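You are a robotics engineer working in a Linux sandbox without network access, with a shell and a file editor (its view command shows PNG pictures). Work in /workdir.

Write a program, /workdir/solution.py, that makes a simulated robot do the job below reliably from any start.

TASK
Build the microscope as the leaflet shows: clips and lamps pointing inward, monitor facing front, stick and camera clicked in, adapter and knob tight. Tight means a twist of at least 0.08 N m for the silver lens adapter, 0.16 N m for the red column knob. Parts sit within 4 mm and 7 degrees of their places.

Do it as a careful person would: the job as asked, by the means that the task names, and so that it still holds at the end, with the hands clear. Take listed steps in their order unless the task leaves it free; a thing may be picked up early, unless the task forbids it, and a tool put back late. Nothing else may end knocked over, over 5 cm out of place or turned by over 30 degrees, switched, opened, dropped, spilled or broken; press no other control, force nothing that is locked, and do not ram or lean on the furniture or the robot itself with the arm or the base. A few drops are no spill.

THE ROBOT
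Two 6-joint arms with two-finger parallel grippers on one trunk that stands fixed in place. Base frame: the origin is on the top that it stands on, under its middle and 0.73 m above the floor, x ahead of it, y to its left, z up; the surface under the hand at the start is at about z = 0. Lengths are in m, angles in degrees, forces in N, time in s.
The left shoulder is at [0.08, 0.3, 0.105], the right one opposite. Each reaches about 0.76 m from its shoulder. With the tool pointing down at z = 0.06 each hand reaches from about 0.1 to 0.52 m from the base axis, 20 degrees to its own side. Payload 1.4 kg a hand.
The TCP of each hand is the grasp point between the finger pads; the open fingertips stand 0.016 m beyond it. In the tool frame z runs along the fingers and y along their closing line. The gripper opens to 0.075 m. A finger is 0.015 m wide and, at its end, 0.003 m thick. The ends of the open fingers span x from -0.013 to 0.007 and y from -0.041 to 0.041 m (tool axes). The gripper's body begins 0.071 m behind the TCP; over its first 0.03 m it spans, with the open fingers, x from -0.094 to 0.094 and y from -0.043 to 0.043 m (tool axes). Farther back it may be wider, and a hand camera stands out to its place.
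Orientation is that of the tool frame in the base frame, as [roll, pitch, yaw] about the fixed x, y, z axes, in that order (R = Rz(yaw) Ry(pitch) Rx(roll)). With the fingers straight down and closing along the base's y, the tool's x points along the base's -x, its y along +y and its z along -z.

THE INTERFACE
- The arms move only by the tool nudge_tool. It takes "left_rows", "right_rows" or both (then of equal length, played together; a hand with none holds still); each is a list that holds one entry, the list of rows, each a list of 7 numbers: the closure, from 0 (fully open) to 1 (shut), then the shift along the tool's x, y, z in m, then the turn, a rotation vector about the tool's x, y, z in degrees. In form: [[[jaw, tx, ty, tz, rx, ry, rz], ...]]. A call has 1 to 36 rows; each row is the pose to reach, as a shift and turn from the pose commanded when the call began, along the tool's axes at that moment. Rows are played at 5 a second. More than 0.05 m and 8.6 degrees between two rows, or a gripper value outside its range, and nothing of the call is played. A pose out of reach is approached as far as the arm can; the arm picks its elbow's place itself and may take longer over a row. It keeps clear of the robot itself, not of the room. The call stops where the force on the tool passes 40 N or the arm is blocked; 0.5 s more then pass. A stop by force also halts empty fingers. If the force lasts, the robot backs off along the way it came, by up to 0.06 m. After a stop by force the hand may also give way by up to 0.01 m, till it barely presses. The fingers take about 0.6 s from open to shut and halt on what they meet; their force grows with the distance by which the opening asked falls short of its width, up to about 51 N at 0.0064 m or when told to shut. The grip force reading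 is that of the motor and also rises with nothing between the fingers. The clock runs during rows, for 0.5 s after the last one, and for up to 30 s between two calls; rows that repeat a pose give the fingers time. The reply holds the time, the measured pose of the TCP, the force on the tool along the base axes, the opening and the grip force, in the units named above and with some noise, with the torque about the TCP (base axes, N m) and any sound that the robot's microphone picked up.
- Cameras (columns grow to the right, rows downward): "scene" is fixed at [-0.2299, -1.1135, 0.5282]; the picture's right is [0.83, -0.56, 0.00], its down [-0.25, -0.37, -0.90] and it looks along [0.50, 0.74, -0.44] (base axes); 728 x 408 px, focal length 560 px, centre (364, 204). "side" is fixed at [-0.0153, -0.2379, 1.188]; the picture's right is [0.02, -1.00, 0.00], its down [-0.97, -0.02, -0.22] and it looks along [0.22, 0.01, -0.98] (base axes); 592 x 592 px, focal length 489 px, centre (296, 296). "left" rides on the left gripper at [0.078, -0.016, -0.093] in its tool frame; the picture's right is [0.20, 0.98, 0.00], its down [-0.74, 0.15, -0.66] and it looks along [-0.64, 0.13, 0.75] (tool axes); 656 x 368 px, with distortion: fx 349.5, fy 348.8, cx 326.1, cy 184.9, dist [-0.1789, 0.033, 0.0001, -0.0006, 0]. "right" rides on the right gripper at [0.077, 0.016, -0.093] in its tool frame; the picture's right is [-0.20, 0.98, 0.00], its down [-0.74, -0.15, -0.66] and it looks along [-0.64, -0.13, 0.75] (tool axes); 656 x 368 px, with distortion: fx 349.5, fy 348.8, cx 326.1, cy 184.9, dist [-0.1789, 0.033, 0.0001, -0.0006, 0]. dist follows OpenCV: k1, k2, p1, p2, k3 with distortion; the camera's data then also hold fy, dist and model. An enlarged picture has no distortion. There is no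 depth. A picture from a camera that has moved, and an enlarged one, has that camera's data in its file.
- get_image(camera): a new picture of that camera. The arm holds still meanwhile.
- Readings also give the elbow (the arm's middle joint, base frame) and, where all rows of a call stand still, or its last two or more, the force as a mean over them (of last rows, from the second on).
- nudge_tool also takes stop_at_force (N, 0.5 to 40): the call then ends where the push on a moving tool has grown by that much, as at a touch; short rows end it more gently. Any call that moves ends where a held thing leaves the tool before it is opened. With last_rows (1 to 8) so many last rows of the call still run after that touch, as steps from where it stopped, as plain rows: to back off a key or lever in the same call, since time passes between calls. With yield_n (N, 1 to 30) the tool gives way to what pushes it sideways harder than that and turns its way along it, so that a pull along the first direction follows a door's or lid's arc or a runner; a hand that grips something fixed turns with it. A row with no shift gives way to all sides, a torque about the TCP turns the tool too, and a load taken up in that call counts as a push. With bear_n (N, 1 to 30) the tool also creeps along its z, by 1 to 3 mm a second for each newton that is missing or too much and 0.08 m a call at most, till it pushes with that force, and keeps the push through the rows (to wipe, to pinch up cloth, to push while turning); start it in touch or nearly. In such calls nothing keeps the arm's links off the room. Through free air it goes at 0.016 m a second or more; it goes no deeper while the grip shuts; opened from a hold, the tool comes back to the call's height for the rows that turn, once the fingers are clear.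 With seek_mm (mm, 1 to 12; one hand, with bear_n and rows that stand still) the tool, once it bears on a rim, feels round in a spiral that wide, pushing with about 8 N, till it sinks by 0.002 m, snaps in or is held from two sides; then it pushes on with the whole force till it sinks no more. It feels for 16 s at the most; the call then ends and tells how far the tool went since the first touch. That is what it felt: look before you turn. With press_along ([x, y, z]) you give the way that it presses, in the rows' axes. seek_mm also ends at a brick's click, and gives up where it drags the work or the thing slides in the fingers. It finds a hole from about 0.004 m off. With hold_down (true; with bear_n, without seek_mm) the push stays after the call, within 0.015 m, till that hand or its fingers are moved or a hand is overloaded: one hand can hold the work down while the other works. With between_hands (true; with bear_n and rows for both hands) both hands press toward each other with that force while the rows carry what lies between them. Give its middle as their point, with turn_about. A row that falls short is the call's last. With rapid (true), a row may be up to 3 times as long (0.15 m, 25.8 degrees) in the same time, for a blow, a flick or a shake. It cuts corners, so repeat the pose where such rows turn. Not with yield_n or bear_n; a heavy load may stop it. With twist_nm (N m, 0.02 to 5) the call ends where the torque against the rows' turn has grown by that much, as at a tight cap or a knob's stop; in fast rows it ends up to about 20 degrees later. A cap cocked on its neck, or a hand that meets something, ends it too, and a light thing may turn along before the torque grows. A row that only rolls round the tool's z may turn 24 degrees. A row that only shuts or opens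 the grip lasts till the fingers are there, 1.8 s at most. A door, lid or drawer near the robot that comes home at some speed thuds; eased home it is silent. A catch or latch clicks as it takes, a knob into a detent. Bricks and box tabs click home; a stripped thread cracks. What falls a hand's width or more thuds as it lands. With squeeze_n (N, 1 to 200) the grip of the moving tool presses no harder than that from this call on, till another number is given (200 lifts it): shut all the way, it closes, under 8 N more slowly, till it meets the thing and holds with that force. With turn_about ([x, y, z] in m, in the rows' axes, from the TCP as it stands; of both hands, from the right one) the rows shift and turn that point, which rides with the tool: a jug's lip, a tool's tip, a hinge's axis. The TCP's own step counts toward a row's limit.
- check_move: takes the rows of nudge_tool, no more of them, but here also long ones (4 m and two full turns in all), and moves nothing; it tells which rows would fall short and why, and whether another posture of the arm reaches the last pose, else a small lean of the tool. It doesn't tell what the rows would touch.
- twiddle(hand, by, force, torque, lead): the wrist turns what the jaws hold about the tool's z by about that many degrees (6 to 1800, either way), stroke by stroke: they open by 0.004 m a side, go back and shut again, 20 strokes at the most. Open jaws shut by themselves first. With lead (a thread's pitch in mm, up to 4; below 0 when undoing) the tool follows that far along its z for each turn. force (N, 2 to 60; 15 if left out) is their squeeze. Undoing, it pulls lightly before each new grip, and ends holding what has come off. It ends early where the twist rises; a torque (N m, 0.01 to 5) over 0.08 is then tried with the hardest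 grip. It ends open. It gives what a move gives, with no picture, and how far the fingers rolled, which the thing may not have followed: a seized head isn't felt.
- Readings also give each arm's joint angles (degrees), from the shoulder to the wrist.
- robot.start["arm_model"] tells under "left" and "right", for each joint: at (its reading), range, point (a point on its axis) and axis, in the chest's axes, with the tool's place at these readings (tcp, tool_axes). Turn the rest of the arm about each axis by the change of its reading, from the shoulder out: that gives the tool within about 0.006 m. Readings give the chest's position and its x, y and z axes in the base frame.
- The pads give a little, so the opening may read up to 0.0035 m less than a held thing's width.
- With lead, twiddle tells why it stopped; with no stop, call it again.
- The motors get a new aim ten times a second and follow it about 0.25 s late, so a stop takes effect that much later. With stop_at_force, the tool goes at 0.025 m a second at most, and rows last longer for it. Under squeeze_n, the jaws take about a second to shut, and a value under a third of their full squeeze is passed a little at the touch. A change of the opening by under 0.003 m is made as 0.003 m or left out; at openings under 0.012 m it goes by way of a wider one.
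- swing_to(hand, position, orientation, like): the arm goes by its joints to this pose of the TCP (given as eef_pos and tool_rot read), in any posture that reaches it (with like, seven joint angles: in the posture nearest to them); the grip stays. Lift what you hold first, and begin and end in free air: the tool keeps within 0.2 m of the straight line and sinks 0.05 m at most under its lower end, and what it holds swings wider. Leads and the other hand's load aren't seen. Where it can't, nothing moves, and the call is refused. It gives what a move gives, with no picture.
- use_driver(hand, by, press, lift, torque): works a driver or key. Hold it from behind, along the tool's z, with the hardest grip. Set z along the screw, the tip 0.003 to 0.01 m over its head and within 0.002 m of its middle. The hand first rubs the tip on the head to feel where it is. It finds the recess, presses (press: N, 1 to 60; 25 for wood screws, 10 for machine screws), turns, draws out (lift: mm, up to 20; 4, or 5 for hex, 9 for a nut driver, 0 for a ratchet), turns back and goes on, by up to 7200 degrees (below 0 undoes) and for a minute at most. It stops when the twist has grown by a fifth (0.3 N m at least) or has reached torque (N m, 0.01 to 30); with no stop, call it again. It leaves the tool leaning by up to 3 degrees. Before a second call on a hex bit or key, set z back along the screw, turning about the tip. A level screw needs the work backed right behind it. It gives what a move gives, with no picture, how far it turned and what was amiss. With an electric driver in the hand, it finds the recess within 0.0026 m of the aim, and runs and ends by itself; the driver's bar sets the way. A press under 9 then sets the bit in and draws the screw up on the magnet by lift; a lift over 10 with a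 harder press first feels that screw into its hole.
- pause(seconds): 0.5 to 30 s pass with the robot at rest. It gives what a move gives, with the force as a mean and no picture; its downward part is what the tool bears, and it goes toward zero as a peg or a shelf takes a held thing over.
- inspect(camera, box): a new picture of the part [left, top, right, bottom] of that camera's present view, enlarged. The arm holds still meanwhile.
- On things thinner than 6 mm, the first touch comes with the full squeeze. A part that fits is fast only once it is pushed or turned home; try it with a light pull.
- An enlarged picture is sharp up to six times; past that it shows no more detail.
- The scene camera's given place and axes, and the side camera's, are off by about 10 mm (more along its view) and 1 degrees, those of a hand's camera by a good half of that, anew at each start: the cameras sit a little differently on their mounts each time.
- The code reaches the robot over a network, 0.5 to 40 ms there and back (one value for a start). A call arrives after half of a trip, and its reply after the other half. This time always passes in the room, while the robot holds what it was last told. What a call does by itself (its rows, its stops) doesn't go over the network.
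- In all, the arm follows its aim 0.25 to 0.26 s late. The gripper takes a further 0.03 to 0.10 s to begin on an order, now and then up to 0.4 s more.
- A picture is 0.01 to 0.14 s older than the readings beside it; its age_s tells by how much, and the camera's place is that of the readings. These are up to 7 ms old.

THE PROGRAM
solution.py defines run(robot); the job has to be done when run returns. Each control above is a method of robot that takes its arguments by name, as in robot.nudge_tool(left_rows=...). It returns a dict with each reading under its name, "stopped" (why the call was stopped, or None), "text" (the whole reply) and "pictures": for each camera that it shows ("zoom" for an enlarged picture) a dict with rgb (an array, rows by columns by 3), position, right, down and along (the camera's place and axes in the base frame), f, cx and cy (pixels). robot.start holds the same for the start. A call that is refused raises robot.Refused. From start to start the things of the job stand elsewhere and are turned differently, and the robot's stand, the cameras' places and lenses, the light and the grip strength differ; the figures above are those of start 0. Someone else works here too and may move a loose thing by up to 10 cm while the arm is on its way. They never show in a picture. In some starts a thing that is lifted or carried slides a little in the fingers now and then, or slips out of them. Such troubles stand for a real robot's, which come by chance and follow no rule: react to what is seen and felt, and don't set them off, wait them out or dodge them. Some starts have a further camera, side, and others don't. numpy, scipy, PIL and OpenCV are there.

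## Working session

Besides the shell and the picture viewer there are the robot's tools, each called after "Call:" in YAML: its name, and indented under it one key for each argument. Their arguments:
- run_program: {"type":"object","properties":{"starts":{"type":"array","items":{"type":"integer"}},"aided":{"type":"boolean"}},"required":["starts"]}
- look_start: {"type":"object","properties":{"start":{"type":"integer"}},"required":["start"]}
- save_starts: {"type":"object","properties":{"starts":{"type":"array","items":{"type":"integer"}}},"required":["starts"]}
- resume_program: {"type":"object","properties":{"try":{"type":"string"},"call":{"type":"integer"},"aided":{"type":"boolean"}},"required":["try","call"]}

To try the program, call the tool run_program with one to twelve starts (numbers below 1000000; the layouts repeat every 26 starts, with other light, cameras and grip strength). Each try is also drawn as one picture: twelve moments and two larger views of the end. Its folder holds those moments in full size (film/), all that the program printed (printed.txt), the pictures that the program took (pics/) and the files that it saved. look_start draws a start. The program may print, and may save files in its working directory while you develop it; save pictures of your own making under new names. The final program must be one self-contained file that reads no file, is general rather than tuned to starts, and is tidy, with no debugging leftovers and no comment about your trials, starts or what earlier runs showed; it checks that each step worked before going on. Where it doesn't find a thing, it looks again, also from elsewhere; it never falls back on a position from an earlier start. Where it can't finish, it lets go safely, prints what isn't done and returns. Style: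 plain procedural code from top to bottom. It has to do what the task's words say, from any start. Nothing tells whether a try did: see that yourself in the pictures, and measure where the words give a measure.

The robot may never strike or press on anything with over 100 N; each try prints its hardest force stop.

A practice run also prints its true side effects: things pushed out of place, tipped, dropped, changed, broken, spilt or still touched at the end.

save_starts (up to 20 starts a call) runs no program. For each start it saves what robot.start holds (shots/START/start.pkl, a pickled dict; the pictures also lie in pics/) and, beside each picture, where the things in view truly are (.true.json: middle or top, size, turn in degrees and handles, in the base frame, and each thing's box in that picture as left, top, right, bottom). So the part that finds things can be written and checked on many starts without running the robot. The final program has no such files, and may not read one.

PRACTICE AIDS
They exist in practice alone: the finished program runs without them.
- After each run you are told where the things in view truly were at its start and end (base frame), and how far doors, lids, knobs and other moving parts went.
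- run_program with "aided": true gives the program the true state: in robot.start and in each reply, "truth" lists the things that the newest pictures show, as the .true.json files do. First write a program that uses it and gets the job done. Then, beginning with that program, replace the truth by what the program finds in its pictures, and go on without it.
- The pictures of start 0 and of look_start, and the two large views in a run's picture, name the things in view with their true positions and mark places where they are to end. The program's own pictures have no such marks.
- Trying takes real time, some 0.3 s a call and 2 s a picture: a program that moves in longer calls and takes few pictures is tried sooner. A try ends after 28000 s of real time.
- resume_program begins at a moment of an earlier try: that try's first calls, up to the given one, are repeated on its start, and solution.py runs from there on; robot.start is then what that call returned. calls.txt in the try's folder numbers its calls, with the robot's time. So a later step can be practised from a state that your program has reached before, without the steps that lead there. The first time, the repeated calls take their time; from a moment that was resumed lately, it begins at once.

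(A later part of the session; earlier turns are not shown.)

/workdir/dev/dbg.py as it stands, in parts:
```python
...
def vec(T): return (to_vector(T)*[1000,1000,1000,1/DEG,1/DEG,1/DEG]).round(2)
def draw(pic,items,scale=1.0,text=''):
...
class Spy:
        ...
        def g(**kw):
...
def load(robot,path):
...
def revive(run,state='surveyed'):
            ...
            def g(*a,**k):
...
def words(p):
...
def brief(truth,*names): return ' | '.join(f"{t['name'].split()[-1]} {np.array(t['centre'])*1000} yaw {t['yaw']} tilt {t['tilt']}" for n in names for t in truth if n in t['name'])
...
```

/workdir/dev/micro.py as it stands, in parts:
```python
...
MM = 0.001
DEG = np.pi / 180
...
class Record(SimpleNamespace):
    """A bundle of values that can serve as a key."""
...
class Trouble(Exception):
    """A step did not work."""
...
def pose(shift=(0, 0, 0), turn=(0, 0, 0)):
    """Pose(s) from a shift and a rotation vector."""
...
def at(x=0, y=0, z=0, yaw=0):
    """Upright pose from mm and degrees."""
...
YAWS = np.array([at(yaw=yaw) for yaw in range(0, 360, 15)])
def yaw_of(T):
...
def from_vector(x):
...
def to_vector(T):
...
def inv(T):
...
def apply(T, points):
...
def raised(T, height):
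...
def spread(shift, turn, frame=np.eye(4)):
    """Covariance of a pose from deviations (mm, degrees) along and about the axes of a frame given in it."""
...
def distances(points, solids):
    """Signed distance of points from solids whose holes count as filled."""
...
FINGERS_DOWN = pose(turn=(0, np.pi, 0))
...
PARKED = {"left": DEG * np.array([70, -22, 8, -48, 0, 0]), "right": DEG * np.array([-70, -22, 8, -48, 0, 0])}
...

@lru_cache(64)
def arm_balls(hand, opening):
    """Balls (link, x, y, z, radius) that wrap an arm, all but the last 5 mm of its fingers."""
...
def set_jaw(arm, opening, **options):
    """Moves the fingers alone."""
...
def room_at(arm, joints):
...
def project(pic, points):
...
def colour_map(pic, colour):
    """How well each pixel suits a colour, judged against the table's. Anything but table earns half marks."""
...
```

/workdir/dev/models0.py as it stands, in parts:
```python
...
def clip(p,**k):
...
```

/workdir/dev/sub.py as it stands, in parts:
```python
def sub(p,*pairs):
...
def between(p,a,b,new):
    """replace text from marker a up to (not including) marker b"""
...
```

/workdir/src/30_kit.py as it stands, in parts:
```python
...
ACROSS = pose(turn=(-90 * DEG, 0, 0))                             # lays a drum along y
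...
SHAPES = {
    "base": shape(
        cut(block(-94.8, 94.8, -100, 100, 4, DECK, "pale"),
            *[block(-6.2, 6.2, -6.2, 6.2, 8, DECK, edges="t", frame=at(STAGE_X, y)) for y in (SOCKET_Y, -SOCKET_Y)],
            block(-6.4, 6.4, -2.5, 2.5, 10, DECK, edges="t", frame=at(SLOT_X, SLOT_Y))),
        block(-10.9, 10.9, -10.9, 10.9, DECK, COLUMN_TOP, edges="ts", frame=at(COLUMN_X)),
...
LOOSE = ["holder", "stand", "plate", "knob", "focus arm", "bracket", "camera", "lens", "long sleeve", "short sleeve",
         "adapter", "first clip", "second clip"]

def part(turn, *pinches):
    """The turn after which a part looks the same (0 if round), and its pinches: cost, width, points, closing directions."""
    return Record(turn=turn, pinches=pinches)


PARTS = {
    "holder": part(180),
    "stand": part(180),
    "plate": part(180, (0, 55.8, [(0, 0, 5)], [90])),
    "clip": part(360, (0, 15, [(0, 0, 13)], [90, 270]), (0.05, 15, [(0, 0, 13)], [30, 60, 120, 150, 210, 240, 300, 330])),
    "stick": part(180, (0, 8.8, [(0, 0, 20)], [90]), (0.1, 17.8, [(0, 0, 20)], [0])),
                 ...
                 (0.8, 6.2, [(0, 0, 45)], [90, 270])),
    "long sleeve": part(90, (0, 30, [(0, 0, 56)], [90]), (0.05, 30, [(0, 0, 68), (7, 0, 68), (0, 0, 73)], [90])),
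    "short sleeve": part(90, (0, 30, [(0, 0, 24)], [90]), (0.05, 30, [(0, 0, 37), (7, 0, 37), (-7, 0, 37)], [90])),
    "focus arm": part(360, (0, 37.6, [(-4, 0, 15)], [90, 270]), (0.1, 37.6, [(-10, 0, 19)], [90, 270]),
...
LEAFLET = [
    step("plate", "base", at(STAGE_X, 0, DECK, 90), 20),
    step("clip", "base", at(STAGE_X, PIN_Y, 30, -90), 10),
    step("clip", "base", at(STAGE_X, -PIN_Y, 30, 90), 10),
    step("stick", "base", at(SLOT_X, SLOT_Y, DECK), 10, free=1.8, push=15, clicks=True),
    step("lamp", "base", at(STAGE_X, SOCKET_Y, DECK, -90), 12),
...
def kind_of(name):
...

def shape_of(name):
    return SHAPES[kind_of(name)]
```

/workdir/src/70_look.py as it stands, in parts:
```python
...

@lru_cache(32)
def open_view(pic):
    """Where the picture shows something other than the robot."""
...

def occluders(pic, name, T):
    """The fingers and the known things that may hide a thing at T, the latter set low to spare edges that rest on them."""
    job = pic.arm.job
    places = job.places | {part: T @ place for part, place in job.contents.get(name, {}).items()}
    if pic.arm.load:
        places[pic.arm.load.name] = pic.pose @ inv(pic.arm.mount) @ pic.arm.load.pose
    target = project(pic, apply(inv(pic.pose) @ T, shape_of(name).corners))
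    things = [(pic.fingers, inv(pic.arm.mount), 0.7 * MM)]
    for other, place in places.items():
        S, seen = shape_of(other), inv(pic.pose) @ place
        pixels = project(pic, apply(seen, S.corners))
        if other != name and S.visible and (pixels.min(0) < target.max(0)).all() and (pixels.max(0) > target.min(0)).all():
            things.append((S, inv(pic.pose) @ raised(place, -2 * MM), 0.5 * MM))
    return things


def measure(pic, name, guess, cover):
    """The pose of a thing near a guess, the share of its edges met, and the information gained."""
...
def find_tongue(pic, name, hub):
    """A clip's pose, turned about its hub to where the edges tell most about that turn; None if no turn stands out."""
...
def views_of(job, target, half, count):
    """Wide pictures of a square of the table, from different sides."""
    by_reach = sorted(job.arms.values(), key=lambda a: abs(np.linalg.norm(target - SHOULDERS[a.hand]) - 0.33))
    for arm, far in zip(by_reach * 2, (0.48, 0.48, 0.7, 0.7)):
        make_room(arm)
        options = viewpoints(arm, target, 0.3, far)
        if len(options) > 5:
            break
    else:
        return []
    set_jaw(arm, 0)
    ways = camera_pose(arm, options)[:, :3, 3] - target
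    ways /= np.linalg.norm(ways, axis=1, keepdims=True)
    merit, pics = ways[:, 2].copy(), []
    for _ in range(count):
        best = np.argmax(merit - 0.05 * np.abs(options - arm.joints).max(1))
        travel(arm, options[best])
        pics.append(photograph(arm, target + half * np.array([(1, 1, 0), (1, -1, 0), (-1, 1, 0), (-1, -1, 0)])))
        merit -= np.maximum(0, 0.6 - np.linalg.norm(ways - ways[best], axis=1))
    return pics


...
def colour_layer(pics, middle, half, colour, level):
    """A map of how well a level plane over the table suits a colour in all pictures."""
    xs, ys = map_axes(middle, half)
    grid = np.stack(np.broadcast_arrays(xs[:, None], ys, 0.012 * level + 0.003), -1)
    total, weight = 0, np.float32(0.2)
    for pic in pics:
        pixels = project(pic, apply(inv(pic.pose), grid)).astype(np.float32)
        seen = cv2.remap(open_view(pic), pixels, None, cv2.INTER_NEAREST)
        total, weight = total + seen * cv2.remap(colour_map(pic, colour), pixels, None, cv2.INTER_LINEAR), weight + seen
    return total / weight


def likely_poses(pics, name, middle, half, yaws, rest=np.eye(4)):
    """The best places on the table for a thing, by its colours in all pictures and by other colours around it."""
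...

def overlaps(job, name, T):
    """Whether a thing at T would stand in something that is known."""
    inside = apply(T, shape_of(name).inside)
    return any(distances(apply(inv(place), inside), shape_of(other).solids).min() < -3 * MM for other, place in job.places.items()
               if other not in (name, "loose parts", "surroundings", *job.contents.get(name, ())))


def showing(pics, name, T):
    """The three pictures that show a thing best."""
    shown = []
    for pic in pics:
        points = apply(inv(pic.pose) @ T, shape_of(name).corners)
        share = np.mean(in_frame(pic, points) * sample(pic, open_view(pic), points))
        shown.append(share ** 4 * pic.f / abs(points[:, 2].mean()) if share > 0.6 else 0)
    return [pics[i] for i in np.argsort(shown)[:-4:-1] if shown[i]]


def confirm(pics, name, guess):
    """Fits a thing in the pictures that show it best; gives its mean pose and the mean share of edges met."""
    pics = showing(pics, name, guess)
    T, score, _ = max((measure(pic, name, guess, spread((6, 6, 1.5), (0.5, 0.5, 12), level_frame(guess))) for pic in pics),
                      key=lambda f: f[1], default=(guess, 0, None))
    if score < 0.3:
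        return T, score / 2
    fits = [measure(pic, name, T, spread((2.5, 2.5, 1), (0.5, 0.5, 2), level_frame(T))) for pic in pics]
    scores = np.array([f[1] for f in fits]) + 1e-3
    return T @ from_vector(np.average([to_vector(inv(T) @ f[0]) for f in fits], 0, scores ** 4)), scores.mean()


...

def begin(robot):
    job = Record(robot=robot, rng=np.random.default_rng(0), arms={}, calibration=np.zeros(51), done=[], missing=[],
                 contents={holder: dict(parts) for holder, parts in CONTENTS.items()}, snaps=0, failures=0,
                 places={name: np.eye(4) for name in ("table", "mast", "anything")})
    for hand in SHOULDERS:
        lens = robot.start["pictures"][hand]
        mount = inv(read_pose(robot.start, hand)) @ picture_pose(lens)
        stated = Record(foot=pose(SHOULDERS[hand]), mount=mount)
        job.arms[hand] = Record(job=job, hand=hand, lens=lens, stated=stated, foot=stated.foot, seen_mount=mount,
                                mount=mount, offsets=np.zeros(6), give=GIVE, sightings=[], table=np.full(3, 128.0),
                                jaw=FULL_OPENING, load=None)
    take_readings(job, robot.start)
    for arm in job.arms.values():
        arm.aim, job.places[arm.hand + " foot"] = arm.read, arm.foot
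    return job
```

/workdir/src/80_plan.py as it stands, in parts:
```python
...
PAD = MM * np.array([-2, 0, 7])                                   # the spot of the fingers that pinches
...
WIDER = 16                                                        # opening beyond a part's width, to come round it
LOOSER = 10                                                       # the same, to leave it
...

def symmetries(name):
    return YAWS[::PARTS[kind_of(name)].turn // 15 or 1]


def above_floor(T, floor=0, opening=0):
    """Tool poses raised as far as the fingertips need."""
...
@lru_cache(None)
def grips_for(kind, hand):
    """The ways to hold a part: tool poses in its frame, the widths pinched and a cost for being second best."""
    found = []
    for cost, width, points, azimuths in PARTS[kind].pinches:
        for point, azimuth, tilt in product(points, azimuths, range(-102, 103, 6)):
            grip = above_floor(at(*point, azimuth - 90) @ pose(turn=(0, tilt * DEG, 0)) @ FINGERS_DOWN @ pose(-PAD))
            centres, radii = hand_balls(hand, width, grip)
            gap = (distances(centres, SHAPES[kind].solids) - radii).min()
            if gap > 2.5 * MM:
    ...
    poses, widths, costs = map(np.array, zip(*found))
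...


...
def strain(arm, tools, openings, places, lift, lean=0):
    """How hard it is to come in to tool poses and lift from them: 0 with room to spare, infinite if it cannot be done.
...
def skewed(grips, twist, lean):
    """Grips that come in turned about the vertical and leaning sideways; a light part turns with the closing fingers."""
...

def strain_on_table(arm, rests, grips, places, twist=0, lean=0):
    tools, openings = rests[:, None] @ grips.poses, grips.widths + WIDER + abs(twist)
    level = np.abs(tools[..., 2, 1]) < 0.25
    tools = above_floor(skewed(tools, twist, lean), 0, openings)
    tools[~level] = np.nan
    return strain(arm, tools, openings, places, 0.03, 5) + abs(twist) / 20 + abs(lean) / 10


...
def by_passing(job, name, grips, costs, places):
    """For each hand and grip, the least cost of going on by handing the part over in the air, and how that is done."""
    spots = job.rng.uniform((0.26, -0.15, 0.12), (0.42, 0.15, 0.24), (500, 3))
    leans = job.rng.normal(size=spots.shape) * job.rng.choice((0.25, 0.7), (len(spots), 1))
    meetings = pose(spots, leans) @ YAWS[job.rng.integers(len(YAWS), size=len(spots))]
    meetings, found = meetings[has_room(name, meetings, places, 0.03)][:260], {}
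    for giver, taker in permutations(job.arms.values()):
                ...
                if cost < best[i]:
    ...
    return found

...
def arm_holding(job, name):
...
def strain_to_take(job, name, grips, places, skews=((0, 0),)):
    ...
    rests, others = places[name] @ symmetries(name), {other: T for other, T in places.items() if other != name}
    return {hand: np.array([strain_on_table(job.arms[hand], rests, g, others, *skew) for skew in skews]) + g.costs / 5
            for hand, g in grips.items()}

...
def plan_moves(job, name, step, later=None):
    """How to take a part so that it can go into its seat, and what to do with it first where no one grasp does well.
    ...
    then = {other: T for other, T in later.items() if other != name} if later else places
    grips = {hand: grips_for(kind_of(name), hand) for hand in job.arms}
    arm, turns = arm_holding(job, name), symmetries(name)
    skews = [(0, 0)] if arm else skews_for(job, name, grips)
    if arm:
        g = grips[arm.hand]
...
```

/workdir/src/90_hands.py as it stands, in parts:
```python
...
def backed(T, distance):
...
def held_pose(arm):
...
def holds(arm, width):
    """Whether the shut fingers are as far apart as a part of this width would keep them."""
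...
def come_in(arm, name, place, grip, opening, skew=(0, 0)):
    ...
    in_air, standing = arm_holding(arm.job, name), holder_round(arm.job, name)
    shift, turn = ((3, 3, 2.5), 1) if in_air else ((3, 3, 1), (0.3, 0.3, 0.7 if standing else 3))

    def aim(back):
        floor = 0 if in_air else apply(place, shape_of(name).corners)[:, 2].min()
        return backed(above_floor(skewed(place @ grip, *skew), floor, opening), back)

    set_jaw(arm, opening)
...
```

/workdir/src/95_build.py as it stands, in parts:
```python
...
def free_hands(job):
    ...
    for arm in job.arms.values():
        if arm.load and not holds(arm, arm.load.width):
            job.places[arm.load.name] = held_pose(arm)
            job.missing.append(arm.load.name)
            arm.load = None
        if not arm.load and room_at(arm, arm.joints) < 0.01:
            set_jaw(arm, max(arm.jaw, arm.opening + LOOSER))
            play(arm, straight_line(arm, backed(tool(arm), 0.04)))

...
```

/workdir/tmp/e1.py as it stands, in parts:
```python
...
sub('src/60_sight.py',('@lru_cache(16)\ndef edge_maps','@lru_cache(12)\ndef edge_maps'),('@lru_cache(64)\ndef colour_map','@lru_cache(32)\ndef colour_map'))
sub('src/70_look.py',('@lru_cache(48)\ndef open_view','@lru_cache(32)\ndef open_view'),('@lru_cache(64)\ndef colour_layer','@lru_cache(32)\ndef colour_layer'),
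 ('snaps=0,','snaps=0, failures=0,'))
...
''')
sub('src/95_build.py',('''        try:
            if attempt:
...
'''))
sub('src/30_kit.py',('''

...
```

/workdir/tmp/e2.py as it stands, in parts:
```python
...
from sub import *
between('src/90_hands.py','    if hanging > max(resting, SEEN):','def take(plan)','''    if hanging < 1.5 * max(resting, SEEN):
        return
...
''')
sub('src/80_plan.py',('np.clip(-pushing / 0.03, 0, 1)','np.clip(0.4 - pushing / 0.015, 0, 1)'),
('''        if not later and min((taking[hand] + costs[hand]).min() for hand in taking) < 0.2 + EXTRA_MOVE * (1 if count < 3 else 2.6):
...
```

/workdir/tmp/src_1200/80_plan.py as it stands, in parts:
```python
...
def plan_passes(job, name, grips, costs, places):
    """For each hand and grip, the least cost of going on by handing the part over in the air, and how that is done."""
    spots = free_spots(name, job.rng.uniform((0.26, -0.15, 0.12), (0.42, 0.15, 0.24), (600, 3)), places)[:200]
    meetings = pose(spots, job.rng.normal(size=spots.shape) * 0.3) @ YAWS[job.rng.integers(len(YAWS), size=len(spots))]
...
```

View /workdir/tmp/a.jpg

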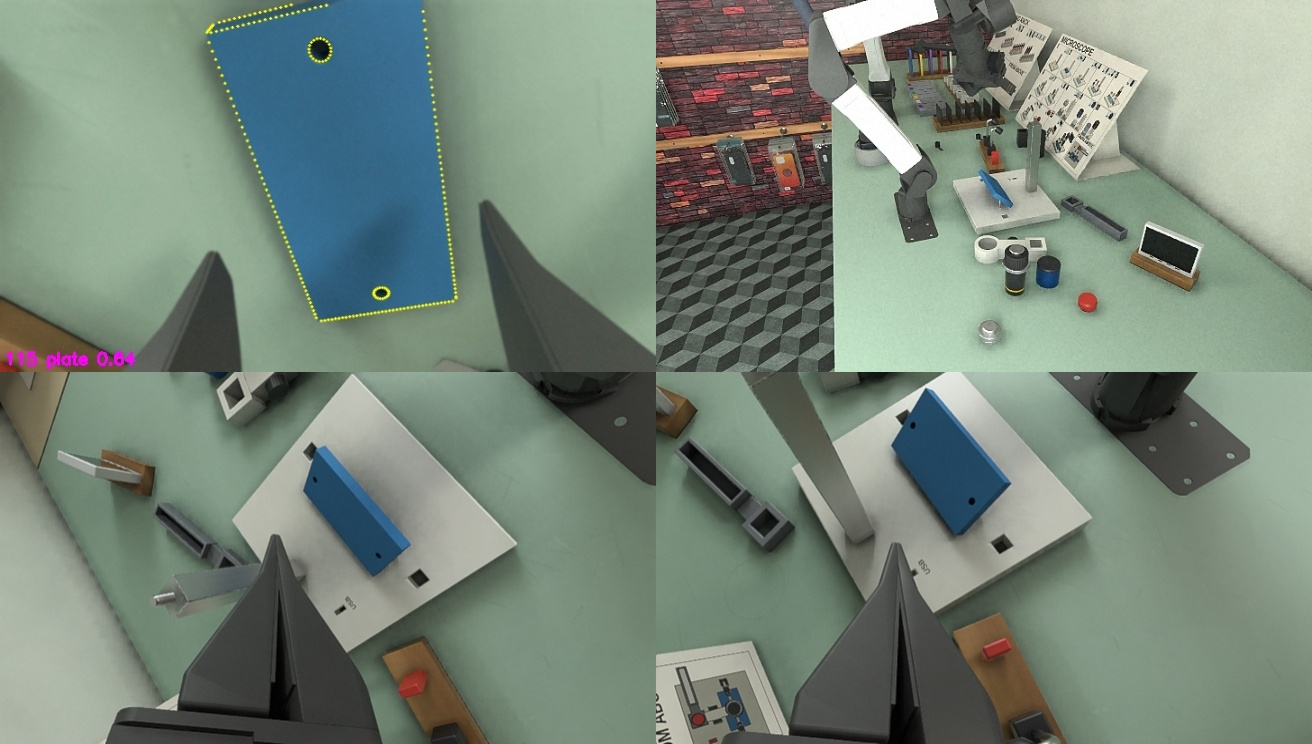

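```bash
cd /workdir/dev; python3 - <<'E'
from sub import *
sub('src/70_look.py',
('''def occluders(pic, name, T):''','''def news_in(pic):
    """How far each pixel shows something other than the known things in their own colours."""
    solids = [(apply(inv(pic.pose) @ T, s.corners), s.colour)
              for name, T in pic.arm.job.places.items() for s in shape_of(name).solids if s.colour]
    known = np.zeros(pic.size[::-1], np.float32)
    for corners, colour in sorted(solids, key=lambda s: (-pic.pose[2, :3] @ -s[0].mean(0))):
        if corners[:, 2].min() > 0.02:
            mask = cv2.fillConvexPoly(np.zeros(known.shape, np.uint8), cv2.convexHull(project(pic, corners).astype(np.int32)), 1)
            known = np.where(mask, colour_map(pic, colour), known) if mask.any() else known
    return np.clip(2 - 2 * known, 0, 1)


def occluders(pic, name, T):'''),
('(-pic.pose[2, :3] @ -s[0].mean(0))','pic.pose[2, :3] @ s[0].mean(0)'),
('''        merit -= np.maximum(0, 0.6''','''        pics[-1].news = news_in(pics[-1])
        merit -= np.maximum(0, 0.6'''),
('''        total, weight = total + seen * cv2.remap(colour_map(pic, colour), pixels, None, cv2.INTER_LINEAR), weight + seen
''','''        total += seen * cv2.remap(colour_map(pic, colour) * pic.news, pixels, None, cv2.INTER_LINEAR)
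        weight += seen
'''),
('''@lru_cache(32)
def colour_layer''','''@lru_cache(64)
def colour_layer'''),
)
between('src/70_look.py','def overlaps(job, name, T):','def showing(','''def centre_of(name, T):
    return apply(T, shape_of(name).inside).mean(0)


def is_flat(name, T):
    """Whether a thing lies on the table with one of its axes upright."""
    return np.abs(T[2, :3]).max() > 0.97 and apply(T, shape_of(name).corners)[:, 2].min() < 4 * MM


def has_fallen(job, name):
    T = job.places[name]
    return not (holder_round(job, name) or (T[2, 2] > 0.999 and is_flat(name, T)))


def can_rest(job, name, T):
    """Whether a thing at T keeps out of all that is known, and lies flat on the table or else touches something."""
    inside = apply(T, shape_of(name).inside)
    gap = min(distances(apply(inv(place), inside), shape_of(other).solids).min() for other, place in job.places.items()
              if other not in ("table", "loose parts", "surroundings"))
    return gap > -3 * MM and (is_flat(name, T) or gap < 12 * MM)


def tumbles(name):
    """The poses, apart from their yaw, in which a part may lie or lean on the table or on something low."""
    for axis, angle, floor in product(np.eye(3)[:2], range(0, 360, 30), (0, 0.02, 0.035)):
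        turn = pose(turn=angle * DEG * axis)
        if (angle % 180 or axis[0]) and (turn[2, 2] > -0.1 or not PARTS[kind_of(name)].reversible):
            lowest = apply(turn, shape_of(name).corners)[:, 2].min()
            yield pose(np.r_[-centre_of(name, turn)[:2], floor - lowest]) @ turn


''')
between('src/70_look.py','def confirm(pics, name, guess):','def begin(robot):','''def confirm(pics, name, guess, lean):
    """Fits a thing, which may lean by some degrees, in the pictures that show it best.

    Gives its mean pose and the mean share of edges met."""
    def fits_round(T, slack, turn):
        axes = inv(T) @ pose(centre_of(name, T))
        cover = spread(slack * np.array([6, 6, 1.5 + 0.5 * lean]), (0.5 + slack * lean, 0.5 + slack * lean, turn), axes)
        return [measure(pic, name, T, cover) for pic in showing(pics, name, guess)]

    T, score, _ = max(fits_round(guess, 1, 12), key=lambda f: f[1], default=(guess, 0, None))
    if score < 0.3:
        return T, score / 2
    for slack in (0.4, 0.2) if lean else (0.4,):
        fits = fits_round(T, slack, 2)
        scores = np.array([f[1] for f in fits]) + 1e-3
        T = T @ from_vector(np.average([to_vector(inv(T) @ f[0]) for f in fits], 0, scores ** 4))
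    return T, scores.mean()


def candidates(job, pics, name, middle, half, fallen):
    """Poses at which a loose thing may be, each with the share of its edges met and the merit of its colours."""
    turn = PARTS[kind_of(name)].turn
    yaws = yaw_of(YAWS) if fallen else yaw_of(job.places["base"]) + np.arange(-turn / 2, turn / 2 + (not turn), 7.5)
    guesses = [guess for rest in (tumbles(name) if fallen else [np.eye(4)])
               for guess in likely_poses(pics, name, middle, half, yaws, rest)]
    guesses = (guess for guess in sorted(guesses, key=lambda g: -g[1]) if can_rest(job, name, guess[0]))
    guesses = list(islice(guesses, 40 if fallen else 10))
    return [(*confirm(pics, name, T, 12 * fallen), merit) for T, merit in guesses if merit > guesses[0][1] - 0.25]


def spot(job, pics, name, middle, half, wanted, looks=0, fallen=False):
    """Looks for a loose thing in pictures of a part of the table, and notes its place. Tells whether it was found.

    Until a place has met the wanted share of edges in two pictures, it takes some closer looks at the likeliest ones."""
    looked = []
    while True:
        fits = candidates(job, pics, name, middle, half, fallen)
        T, score, _ = max(fits, key=lambda f: f[1] + 0.5 * f[2], default=(None, 0, 0))
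        if score > wanted and len(showing(pics, name, T)) > 1:
            break
        centres = [centre_of(name, T) for T, _, _ in sorted(fits, key=lambda f: -0.5 * f[1] - f[2])]
        centres = [centre for centre in centres if all(np.linalg.norm(centre - other) > 0.04 for other in looked)]
        if not centres or len(looked) == looks:
            return False
        looked.append(centres[0])
        pics += views_of(job, centres[0], 0.09, 2)
    if kind_of(name) == "clip":
        turned = (find_tongue(pic, name, T) for pic in showing(pics, name, T))
        T = next((place for place in turned if place is not None), T)
    job.places |= {name: T} | {part: T @ place for part, place in job.contents.get(name, {}).items()}
    return True


def survey(job):
    """Finds all loose things on the table round the base, the plain ones before the doubtful ones."""
    base, pics = job.places["base"], []
    for shift, wanted in ((0, 0.44), (0.04, 0.37), (-0.04, 0.3)):
        for y, x in ((0.34, -0.07), (0.34, 0.16), (0.15, 0.16), (0.15, -0.07), (-0.22, -0.07), (-0.22, 0.16),
                     (-0.44, 0.16), (-0.44, -0.07)):
            pics += views_of(job, apply(base, [(x + shift, y + shift, 0)])[0], 0.135, 2)
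        for looks, name in product((0, 3), LOOSE):
            if name not in job.places:
                spot(job, pics, name, base[:2, 3] + (0.04, -0.06), (0.28, 0.5), wanted + 0.04 * (not looks), looks)
        if all(name in job.places for name in LOOSE):
            del job.places["loose parts"]
            return
    raise Trouble("not found: " + ", ".join(name for name in LOOSE if name not in job.places))


def holder_round(job, name):
    """The wooden holder that a part stands in, if any."""
    return next((holder for holder, parts in job.contents.items() if name in parts), None)


def spot_at_seat(job, name, last, wanted):
    """Looks whether a part that was last over its seat has dropped onto it, and notes its place if so."""
    step = LEAFLET[len(job.done)]
    seat = job.places[step.parent] @ step.seat
    if kind_of(name) != step.kind or np.linalg.norm((last - seat)[:2, 3]) > 0.02:
        return False
    seat = min(seat @ symmetries(name), key=lambda T: np.linalg.norm(T - last))
    pics = views_of(job, centre_of(name, raised(seat, step.depth / 2)), 0.12, 3)
    fits = [confirm(pics, name, raised(seat, height), 4) for height in np.linspace(0, step.depth, 2 + int(step.depth / 0.008))]
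    T, score = max(fits, key=lambda f: f[1])
    if score > wanted:
        job.places[name] = T
    return score > wanted


def find_again(job, name):
    """Looks for a thing round its last place, and then farther afield, standing or fallen over."""
    name = holder_round(job, name) or name
    lost = {thing: job.places.pop(thing) for thing in (name, *job.contents.get(name, ()))}
    last, pics, wanted = centre_of(name, lost[name]) * (1, 1, 0), [], 0.46 - 0.02 * job.failures
    job.places["loose parts"] = job.places["base"]
    try:
        if spot_at_seat(job, name, lost[name], wanted):
            return
        for half, shifts in ((0.13, [(0, 0)]), (0.25, product((-0.1, 0.1), repeat=2))):
            for shift in shifts:
                pics += views_of(job, last + (*shift, 0), 0.15, 3)
            for looks, fallen in ((1, False), (2, name not in job.contents)):
                if pics and spot(job, pics, name, last[:2], (half, half), wanted, looks, fallen):
                    return
        raise Trouble(f"the {name} was not found again")
    finally:
        job.places = lost | job.places
        del job.places["loose parts"]


''')
sub('src/30_kit.py',('''def part(turn, *pinches):
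    """The turn after which a part looks the same (0 if round), and its pinches: cost, width, points, closing directions."""
    return Record(turn=turn, pinches=pinches)
''','''def part(turn, *pinches, reversible=False, edgewise=()):
    """The turn after which a part looks the same (0 if round), its pinches (cost, width, points, closing directions),
    whether it may go either way up, and the pinches that close along its height."""
    return Record(turn=turn, pinches=pinches, reversible=reversible, edgewise=edgewise)
'''),
('"plate": part(180, (0, 55.8, [(0, 0, 5)], [90])),','''"plate": part(180, (0, 55.8, [(0, 0, 5)], [90]), reversible=True,
                  edgewise=[(0.1, 10, [(0, 20, 5), (30, 20, 5), (-30, 20, 5), (48, 15, 5), (-48, 15, 5)], [90, 270])]),'''),
('(0.05, 30, [(0, 0, 68), (7, 0, 68), (0, 0, 73)], [90])),','(0.05, 30, [(0, 0, 68), (7, 0, 68), (0, 0, 73)], [90]),\n                        reversible=True),'),
('(0.05, 30, [(0, 0, 37), (7, 0, 37), (-7, 0, 37)], [90])),','(0.05, 30, [(0, 0, 37), (7, 0, 37), (-7, 0, 37)], [90]),\n                         reversible=True),'),
('''def shape_of(name):
    return SHAPES[kind_of(name)]
''','''def shape_of(name):
    return SHAPES[kind_of(name)]


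def symmetries(name):
    return YAWS[::PARTS[kind_of(name)].turn // 15 or 1]
'''))
sub('src/80_plan.py',('''def symmetries(name):
    return YAWS[::PARTS[kind_of(name)].turn // 15 or 1]


''',''),
('''def grips_for(kind, hand):
    """The ways to hold a part: tool poses in its frame, the widths pinched and a cost for being second best."""
    found = []
    for cost, width, points, azimuths in PARTS[kind].pinches:
        for point, azimuth, tilt in product(points, azimuths, range(-102, 103, 6)):
            grip = above_floor(at(*point, azimuth - 90) @ pose(turn=(0, tilt * DEG, 0)) @ FINGERS_DOWN @ pose(-PAD))
''','''def grips_for(kind, hand, fallen=False):
    """The ways to hold a part: tool poses in its frame, the widths pinched and a cost for being second best."""
    found, tilts = [], range(-180, 180, 6) if fallen else range(-102, 103, 6)
    pinches = [(np.eye(4), *pinch) for pinch in PARTS[kind].pinches]
    pinches += [(ACROSS, *pinch) for pinch in PARTS[kind].edgewise if fallen]
    for side, cost, width, points, azimuths in pinches:
        for point, azimuth, tilt in product(points, azimuths, tilts):
            grip = at(*point) @ side @ at(yaw=azimuth - 90) @ pose(turn=(0, tilt * DEG, 0)) @ FINGERS_DOWN @ pose(-PAD)
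            grip = above_floor(grip)
'''),
('''    tools, openings = rests[:, None] @ grips.poses, grips.widths + WIDER + abs(twist)
    level = np.abs(tools[..., 2, 1]) < 0.25
    tools = above_floor(skewed(tools, twist, lean), 0, openings)
    tools[~level] = np.nan
    return strain(arm, tools, openings, places, 0.03, 5) + abs(twist) / 20 + abs(lean) / 10
''','''    plain, openings = rests[:, None] @ grips.poses, grips.widths + WIDER + abs(twist)
    slant, tools = np.abs(plain[..., 2, 1]), above_floor(skewed(plain, twist, lean), floor, openings)
    tools[(slant > 0.25) & (tools[..., 2, 3] > plain[..., 2, 3] + 2 * MM)] = np.nan
    return strain(arm, tools, openings, places, 0.03, 5) + abs(twist) / 20 + abs(lean) / 10 + slant / 2
'''),
('def strain_on_table(arm, rests, grips, places, twist=0, lean=0):','def strain_on_table(arm, rests, grips, places, twist=0, lean=0, floor=0):'),
('''    return {hand: np.array([strain_on_table(job.arms[hand], rests, g, others, *skew) for skew in skews]) + g.costs / 5
''','''    floor = floor_under(name, places[name])
    return {hand: np.array([strain_on_table(job.arms[hand], rests, g, others, *skew, floor) for skew in skews]) + g.costs / 5
'''),
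('''    grips = {hand: grips_for(kind_of(name), hand) for hand in job.arms}
    arm, turns = arm_holding(job, name), symmetries(name)
''','''    arm, turns = arm_holding(job, name), symmetries(name)
    grips = {hand: grips_for(kind_of(name), hand, not arm and has_fallen(job, name)) for hand in job.arms}
'''),
('job.rng.choice((0.25, 0.7), (len(spots), 1))','job.rng.choice((0.25, 0.7, 1.3), (len(spots), 1), p=(0.4, 0.4, 0.2))'),
('[:260], {}','[:320], {}'),('(0.42, 0.15, 0.24), (500, 3))','(0.42, 0.15, 0.24), (600, 3))'),
)
sub('src/70_look.py',('''def is_flat(name, T):
    """Whether a thing lies on the table with one of its axes upright."""
    return np.abs(T[2, :3]).max() > 0.97 and apply(T, shape_of(name).corners)[:, 2].min() < 4 * MM
''','''def floor_under(name, T):
    return apply(T, shape_of(name).corners)[:, 2].min()


def is_flat(name, T):
    """Whether a thing lies on the table with one of its axes upright."""
    return np.abs(T[2, :3]).max() > 0.97 and floor_under(name, T) < 4 * MM
'''),('''            lowest = apply(turn, shape_of(name).corners)[:, 2].min()
            yield pose(np.r_[-centre_of(name, turn)[:2], floor - lowest]) @ turn
''','''            yield pose(np.r_[-centre_of(name, turn)[:2], floor - floor_under(name, turn)]) @ turn
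'''))
sub('src/90_hands.py',('''    shift, turn = ((3, 3, 2.5), 1) if in_air else ((3, 3, 1), (0.3, 0.3, 0.7 if standing else 3))

    def aim(back):
        floor = 0 if in_air else apply(place, shape_of(name).corners)[:, 2].min()
        return backed(above_floor(skewed(place @ grip, *skew), floor, opening), back)
''','''    shift, turn = (3, 3, 1), (0.3, 0.3, 0.7 if standing else 3)
    if has_fallen(arm.job, name) and name not in arm.job.done:
        shift, turn = (3, 3, 2.5), 1 if in_air else 2.5

    def aim(back):
        return backed(above_floor(skewed(place @ grip, *skew), 0 if in_air else floor_under(name, place), opening), back)
'''))
sub('src/95_build.py',('''        if arm.load and not holds(arm, arm.load.width):
            job.places[arm.load.name] = held_pose(arm)
            job.missing.append(arm.load.name)
            arm.load = None
        if not arm.load and room_at(arm, arm.joints) < 0.01:
''','''        if arm.load and not holds(arm, arm.load.width):
            job.places[arm.load.name] = held_pose(arm)
            job.missing.append(arm.load.name)
            arm.load, width = None, arm.load.width
            set_jaw(arm, width + LOOSER)
        if not arm.load and room_at(arm, arm.joints) < 0.01:
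'''))
E
sh build.sh; python3 names.py; grep -n "overlaps" micro.py; cat > t_fall.py <<'E'
from dbg import *
run,state,name,lo,hi=sys.argv[1],sys.argv[2],sys.argv[3],int(sys.argv[4]),int(sys.argv[5])
job,P,get=revive(run,state); pics=[]
ns=[n for n in P if lo<=n<=hi]
for n in ns:
    p=get(n); job.places.pop(name,None); p.news=news_in(p); pics.append(p)
job.places.pop(name,None)
for h in job.contents.values(): h.pop(name,None)
print(ns,brief(P[ns[0]].truth,name.split()[-1]))
last=np.array([float(x) for x in sys.argv[6].split(',')])
for fallen in (False,True):
    t=time.time(); fits=candidates(job,pics,name,last,(0.13,0.13),fallen); print(len(fits),round(time.time()-t))
    for i,(T,s,mer) in sorted(enumerate(fits),key=lambda f:-f[1][1]-0.5*f[1][2])[:6]: print(i,(centre_of(name,T)*1000).round(0),'z',T[:3,2].round(2),'x',T[:3,0].round(2),round(s,2),round(mer,2))
T=max(fits,key=lambda f:f[1]+0.5*f[2])[0]
cv2.imwrite('/workdir/tmp/a.jpg',np.vstack([np.hstack([cv2.resize(draw(p,[(shape_of(name),inv(p.pose)@T,occluders(p,name,T),(0,255,255))]),(480,272)),cv2.resize(np.dstack([255*p.news*colour_map(p,shape_of(name).colours[0])]*3).astype(np.uint8),(480,272))]) for p in pics[:3]]))
job.places[name]=T; job.places.pop('loose parts',None); job.robot=None
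for a in job.arms.values(): a.load=None; a.joints=PARKED[a.hand]
t=time.time(); pl=plan_moves(job,name,next(s for s in LEAFLET if s.kind==kind_of(name))); print(words(pl),pl.width,'tool',vec(pl.place@pl.grip),round(time.time()-t))
E
python3 t_fall.py 032_start9 trouble167 plate 131 135 0.241,-0.32
```

```text
2119 lines; long: []
[131, 133, 135] plate [ 245. -319.   43.] yaw 90.0 tilt 43
0 0
40 29
0 [ 242. -316.   45.] z [0.68 0.   0.73] x [-0.01  1.   -0.  ] 0.81 0.43
1 [ 242. -316.   45.] z [0.68 0.   0.73] x [-0.01  1.   -0.  ] 0.81 0.43
2 [ 248. -325.   40.] z [0.68 0.   0.73] x [ 0.01 -1.   -0.  ] 0.81 0.43
3 [ 248. -325.   40.] z [0.68 0.   0.73] x [ 0.01 -1.   -0.  ] 0.81 0.42
4 [ 242. -316.   45.] z [0.68 0.   0.73] x [-0.01  1.    0.  ] 0.81 0.38
5 [ 248. -326.   40.] z [0.68 0.   0.73] x [ 0.01 -1.    0.  ] 0.81 0.38
0.87 l+31>r+0 10.0 tool [ 232.56 -265.63   53.65   94.37   56.79  -10.47] 10
```

View /workdir/tmp/a.jpg

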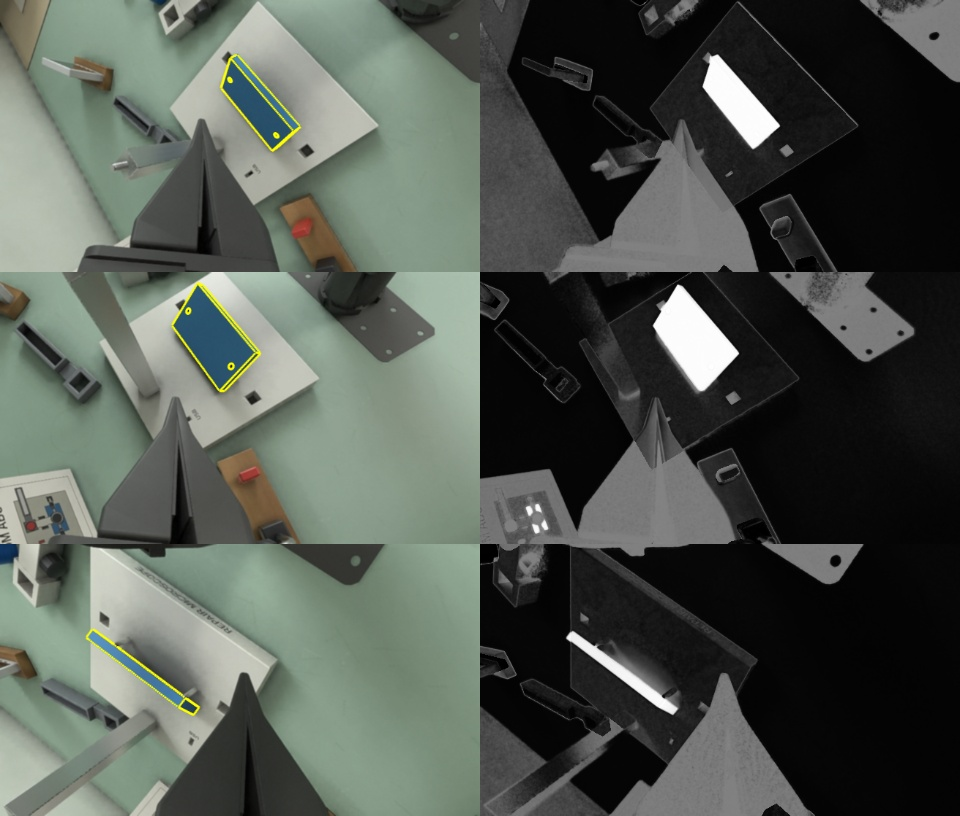

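```bash
cd /workdir; ls; ls src dev; wc -l src/*.py; cat solution.py; ls runs | tail -30
```

```text
dev
pics
runs
shots
solution.py
src
start0
tmp
dev:
__pycache__
bases.pkl
build.sh
c1.py
c2.py
c3.py
c4.py
calls.py
clips.py
dbg.py
e1.py
e2.py
e3.py
ed1.py
fake.py
fits
g1.py
g2.py
g3.py
g4.py
jolts.py
k.py
kin0.py
lay.py
lay2.py
m1.py
micro.py
models0.py
mont.py
names.py
o1.py
o2.py
o3.py
o4.py
o5.py
o6.py
o7.py
o8.py
p1.py
p2.py
p3.py
p4.py
p5.py
q1.py
r1.py
r2.py
r3.py
r4.py
s1.py
s2.py
s3.py
sample.py
series.py
show.sh
sub.py
t1.py
t2.py
t3.py
t4.py
t5.py
t_fall.py
t_lens.py
t_survey.py
t_tongue.py
thr.py
thr2.py
track.py
u1.py
v.py
w1.py
w2.py
w3.py
w4.py
w5.py
w6.py
w7.py
x_thread.py

src:
10_head.py
20_shapes.py
30_kit.py
40_arm.py
50_move.py
60_sight.py
70_look.py
80_plan.py
90_hands.py
95_build.py
    93 src/10_head.py
    90 src/20_shapes.py
   155 src/30_kit.py
   187 src/40_arm.py
   159 src/50_move.py
   169 src/60_sight.py
   467 src/70_look.py
   236 src/80_plan.py
   420 src/90_hands.py
   142 src/95_build.py
  2118 total
import sys; sys.path.insert(0,'/workdir/dev')
from x_thread import *
def run(robot): go(robot,'/workdir/runs/032_start8/held9.pkl',[{},{},{}])
016_start0
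017_start0
017_start1
017_start3
018_start0
019_start0
020_start0
021_start0
022_start0
023_start0
024_start0
025_start0
026_start0
027_start10
028_start1
028_start20
028_start4
028_start5
029_start5
030_start5
031_start1
032_start11
032_start27
032_start36
032_start44
032_start6
032_start7
032_start8
032_start9
033_start8
```

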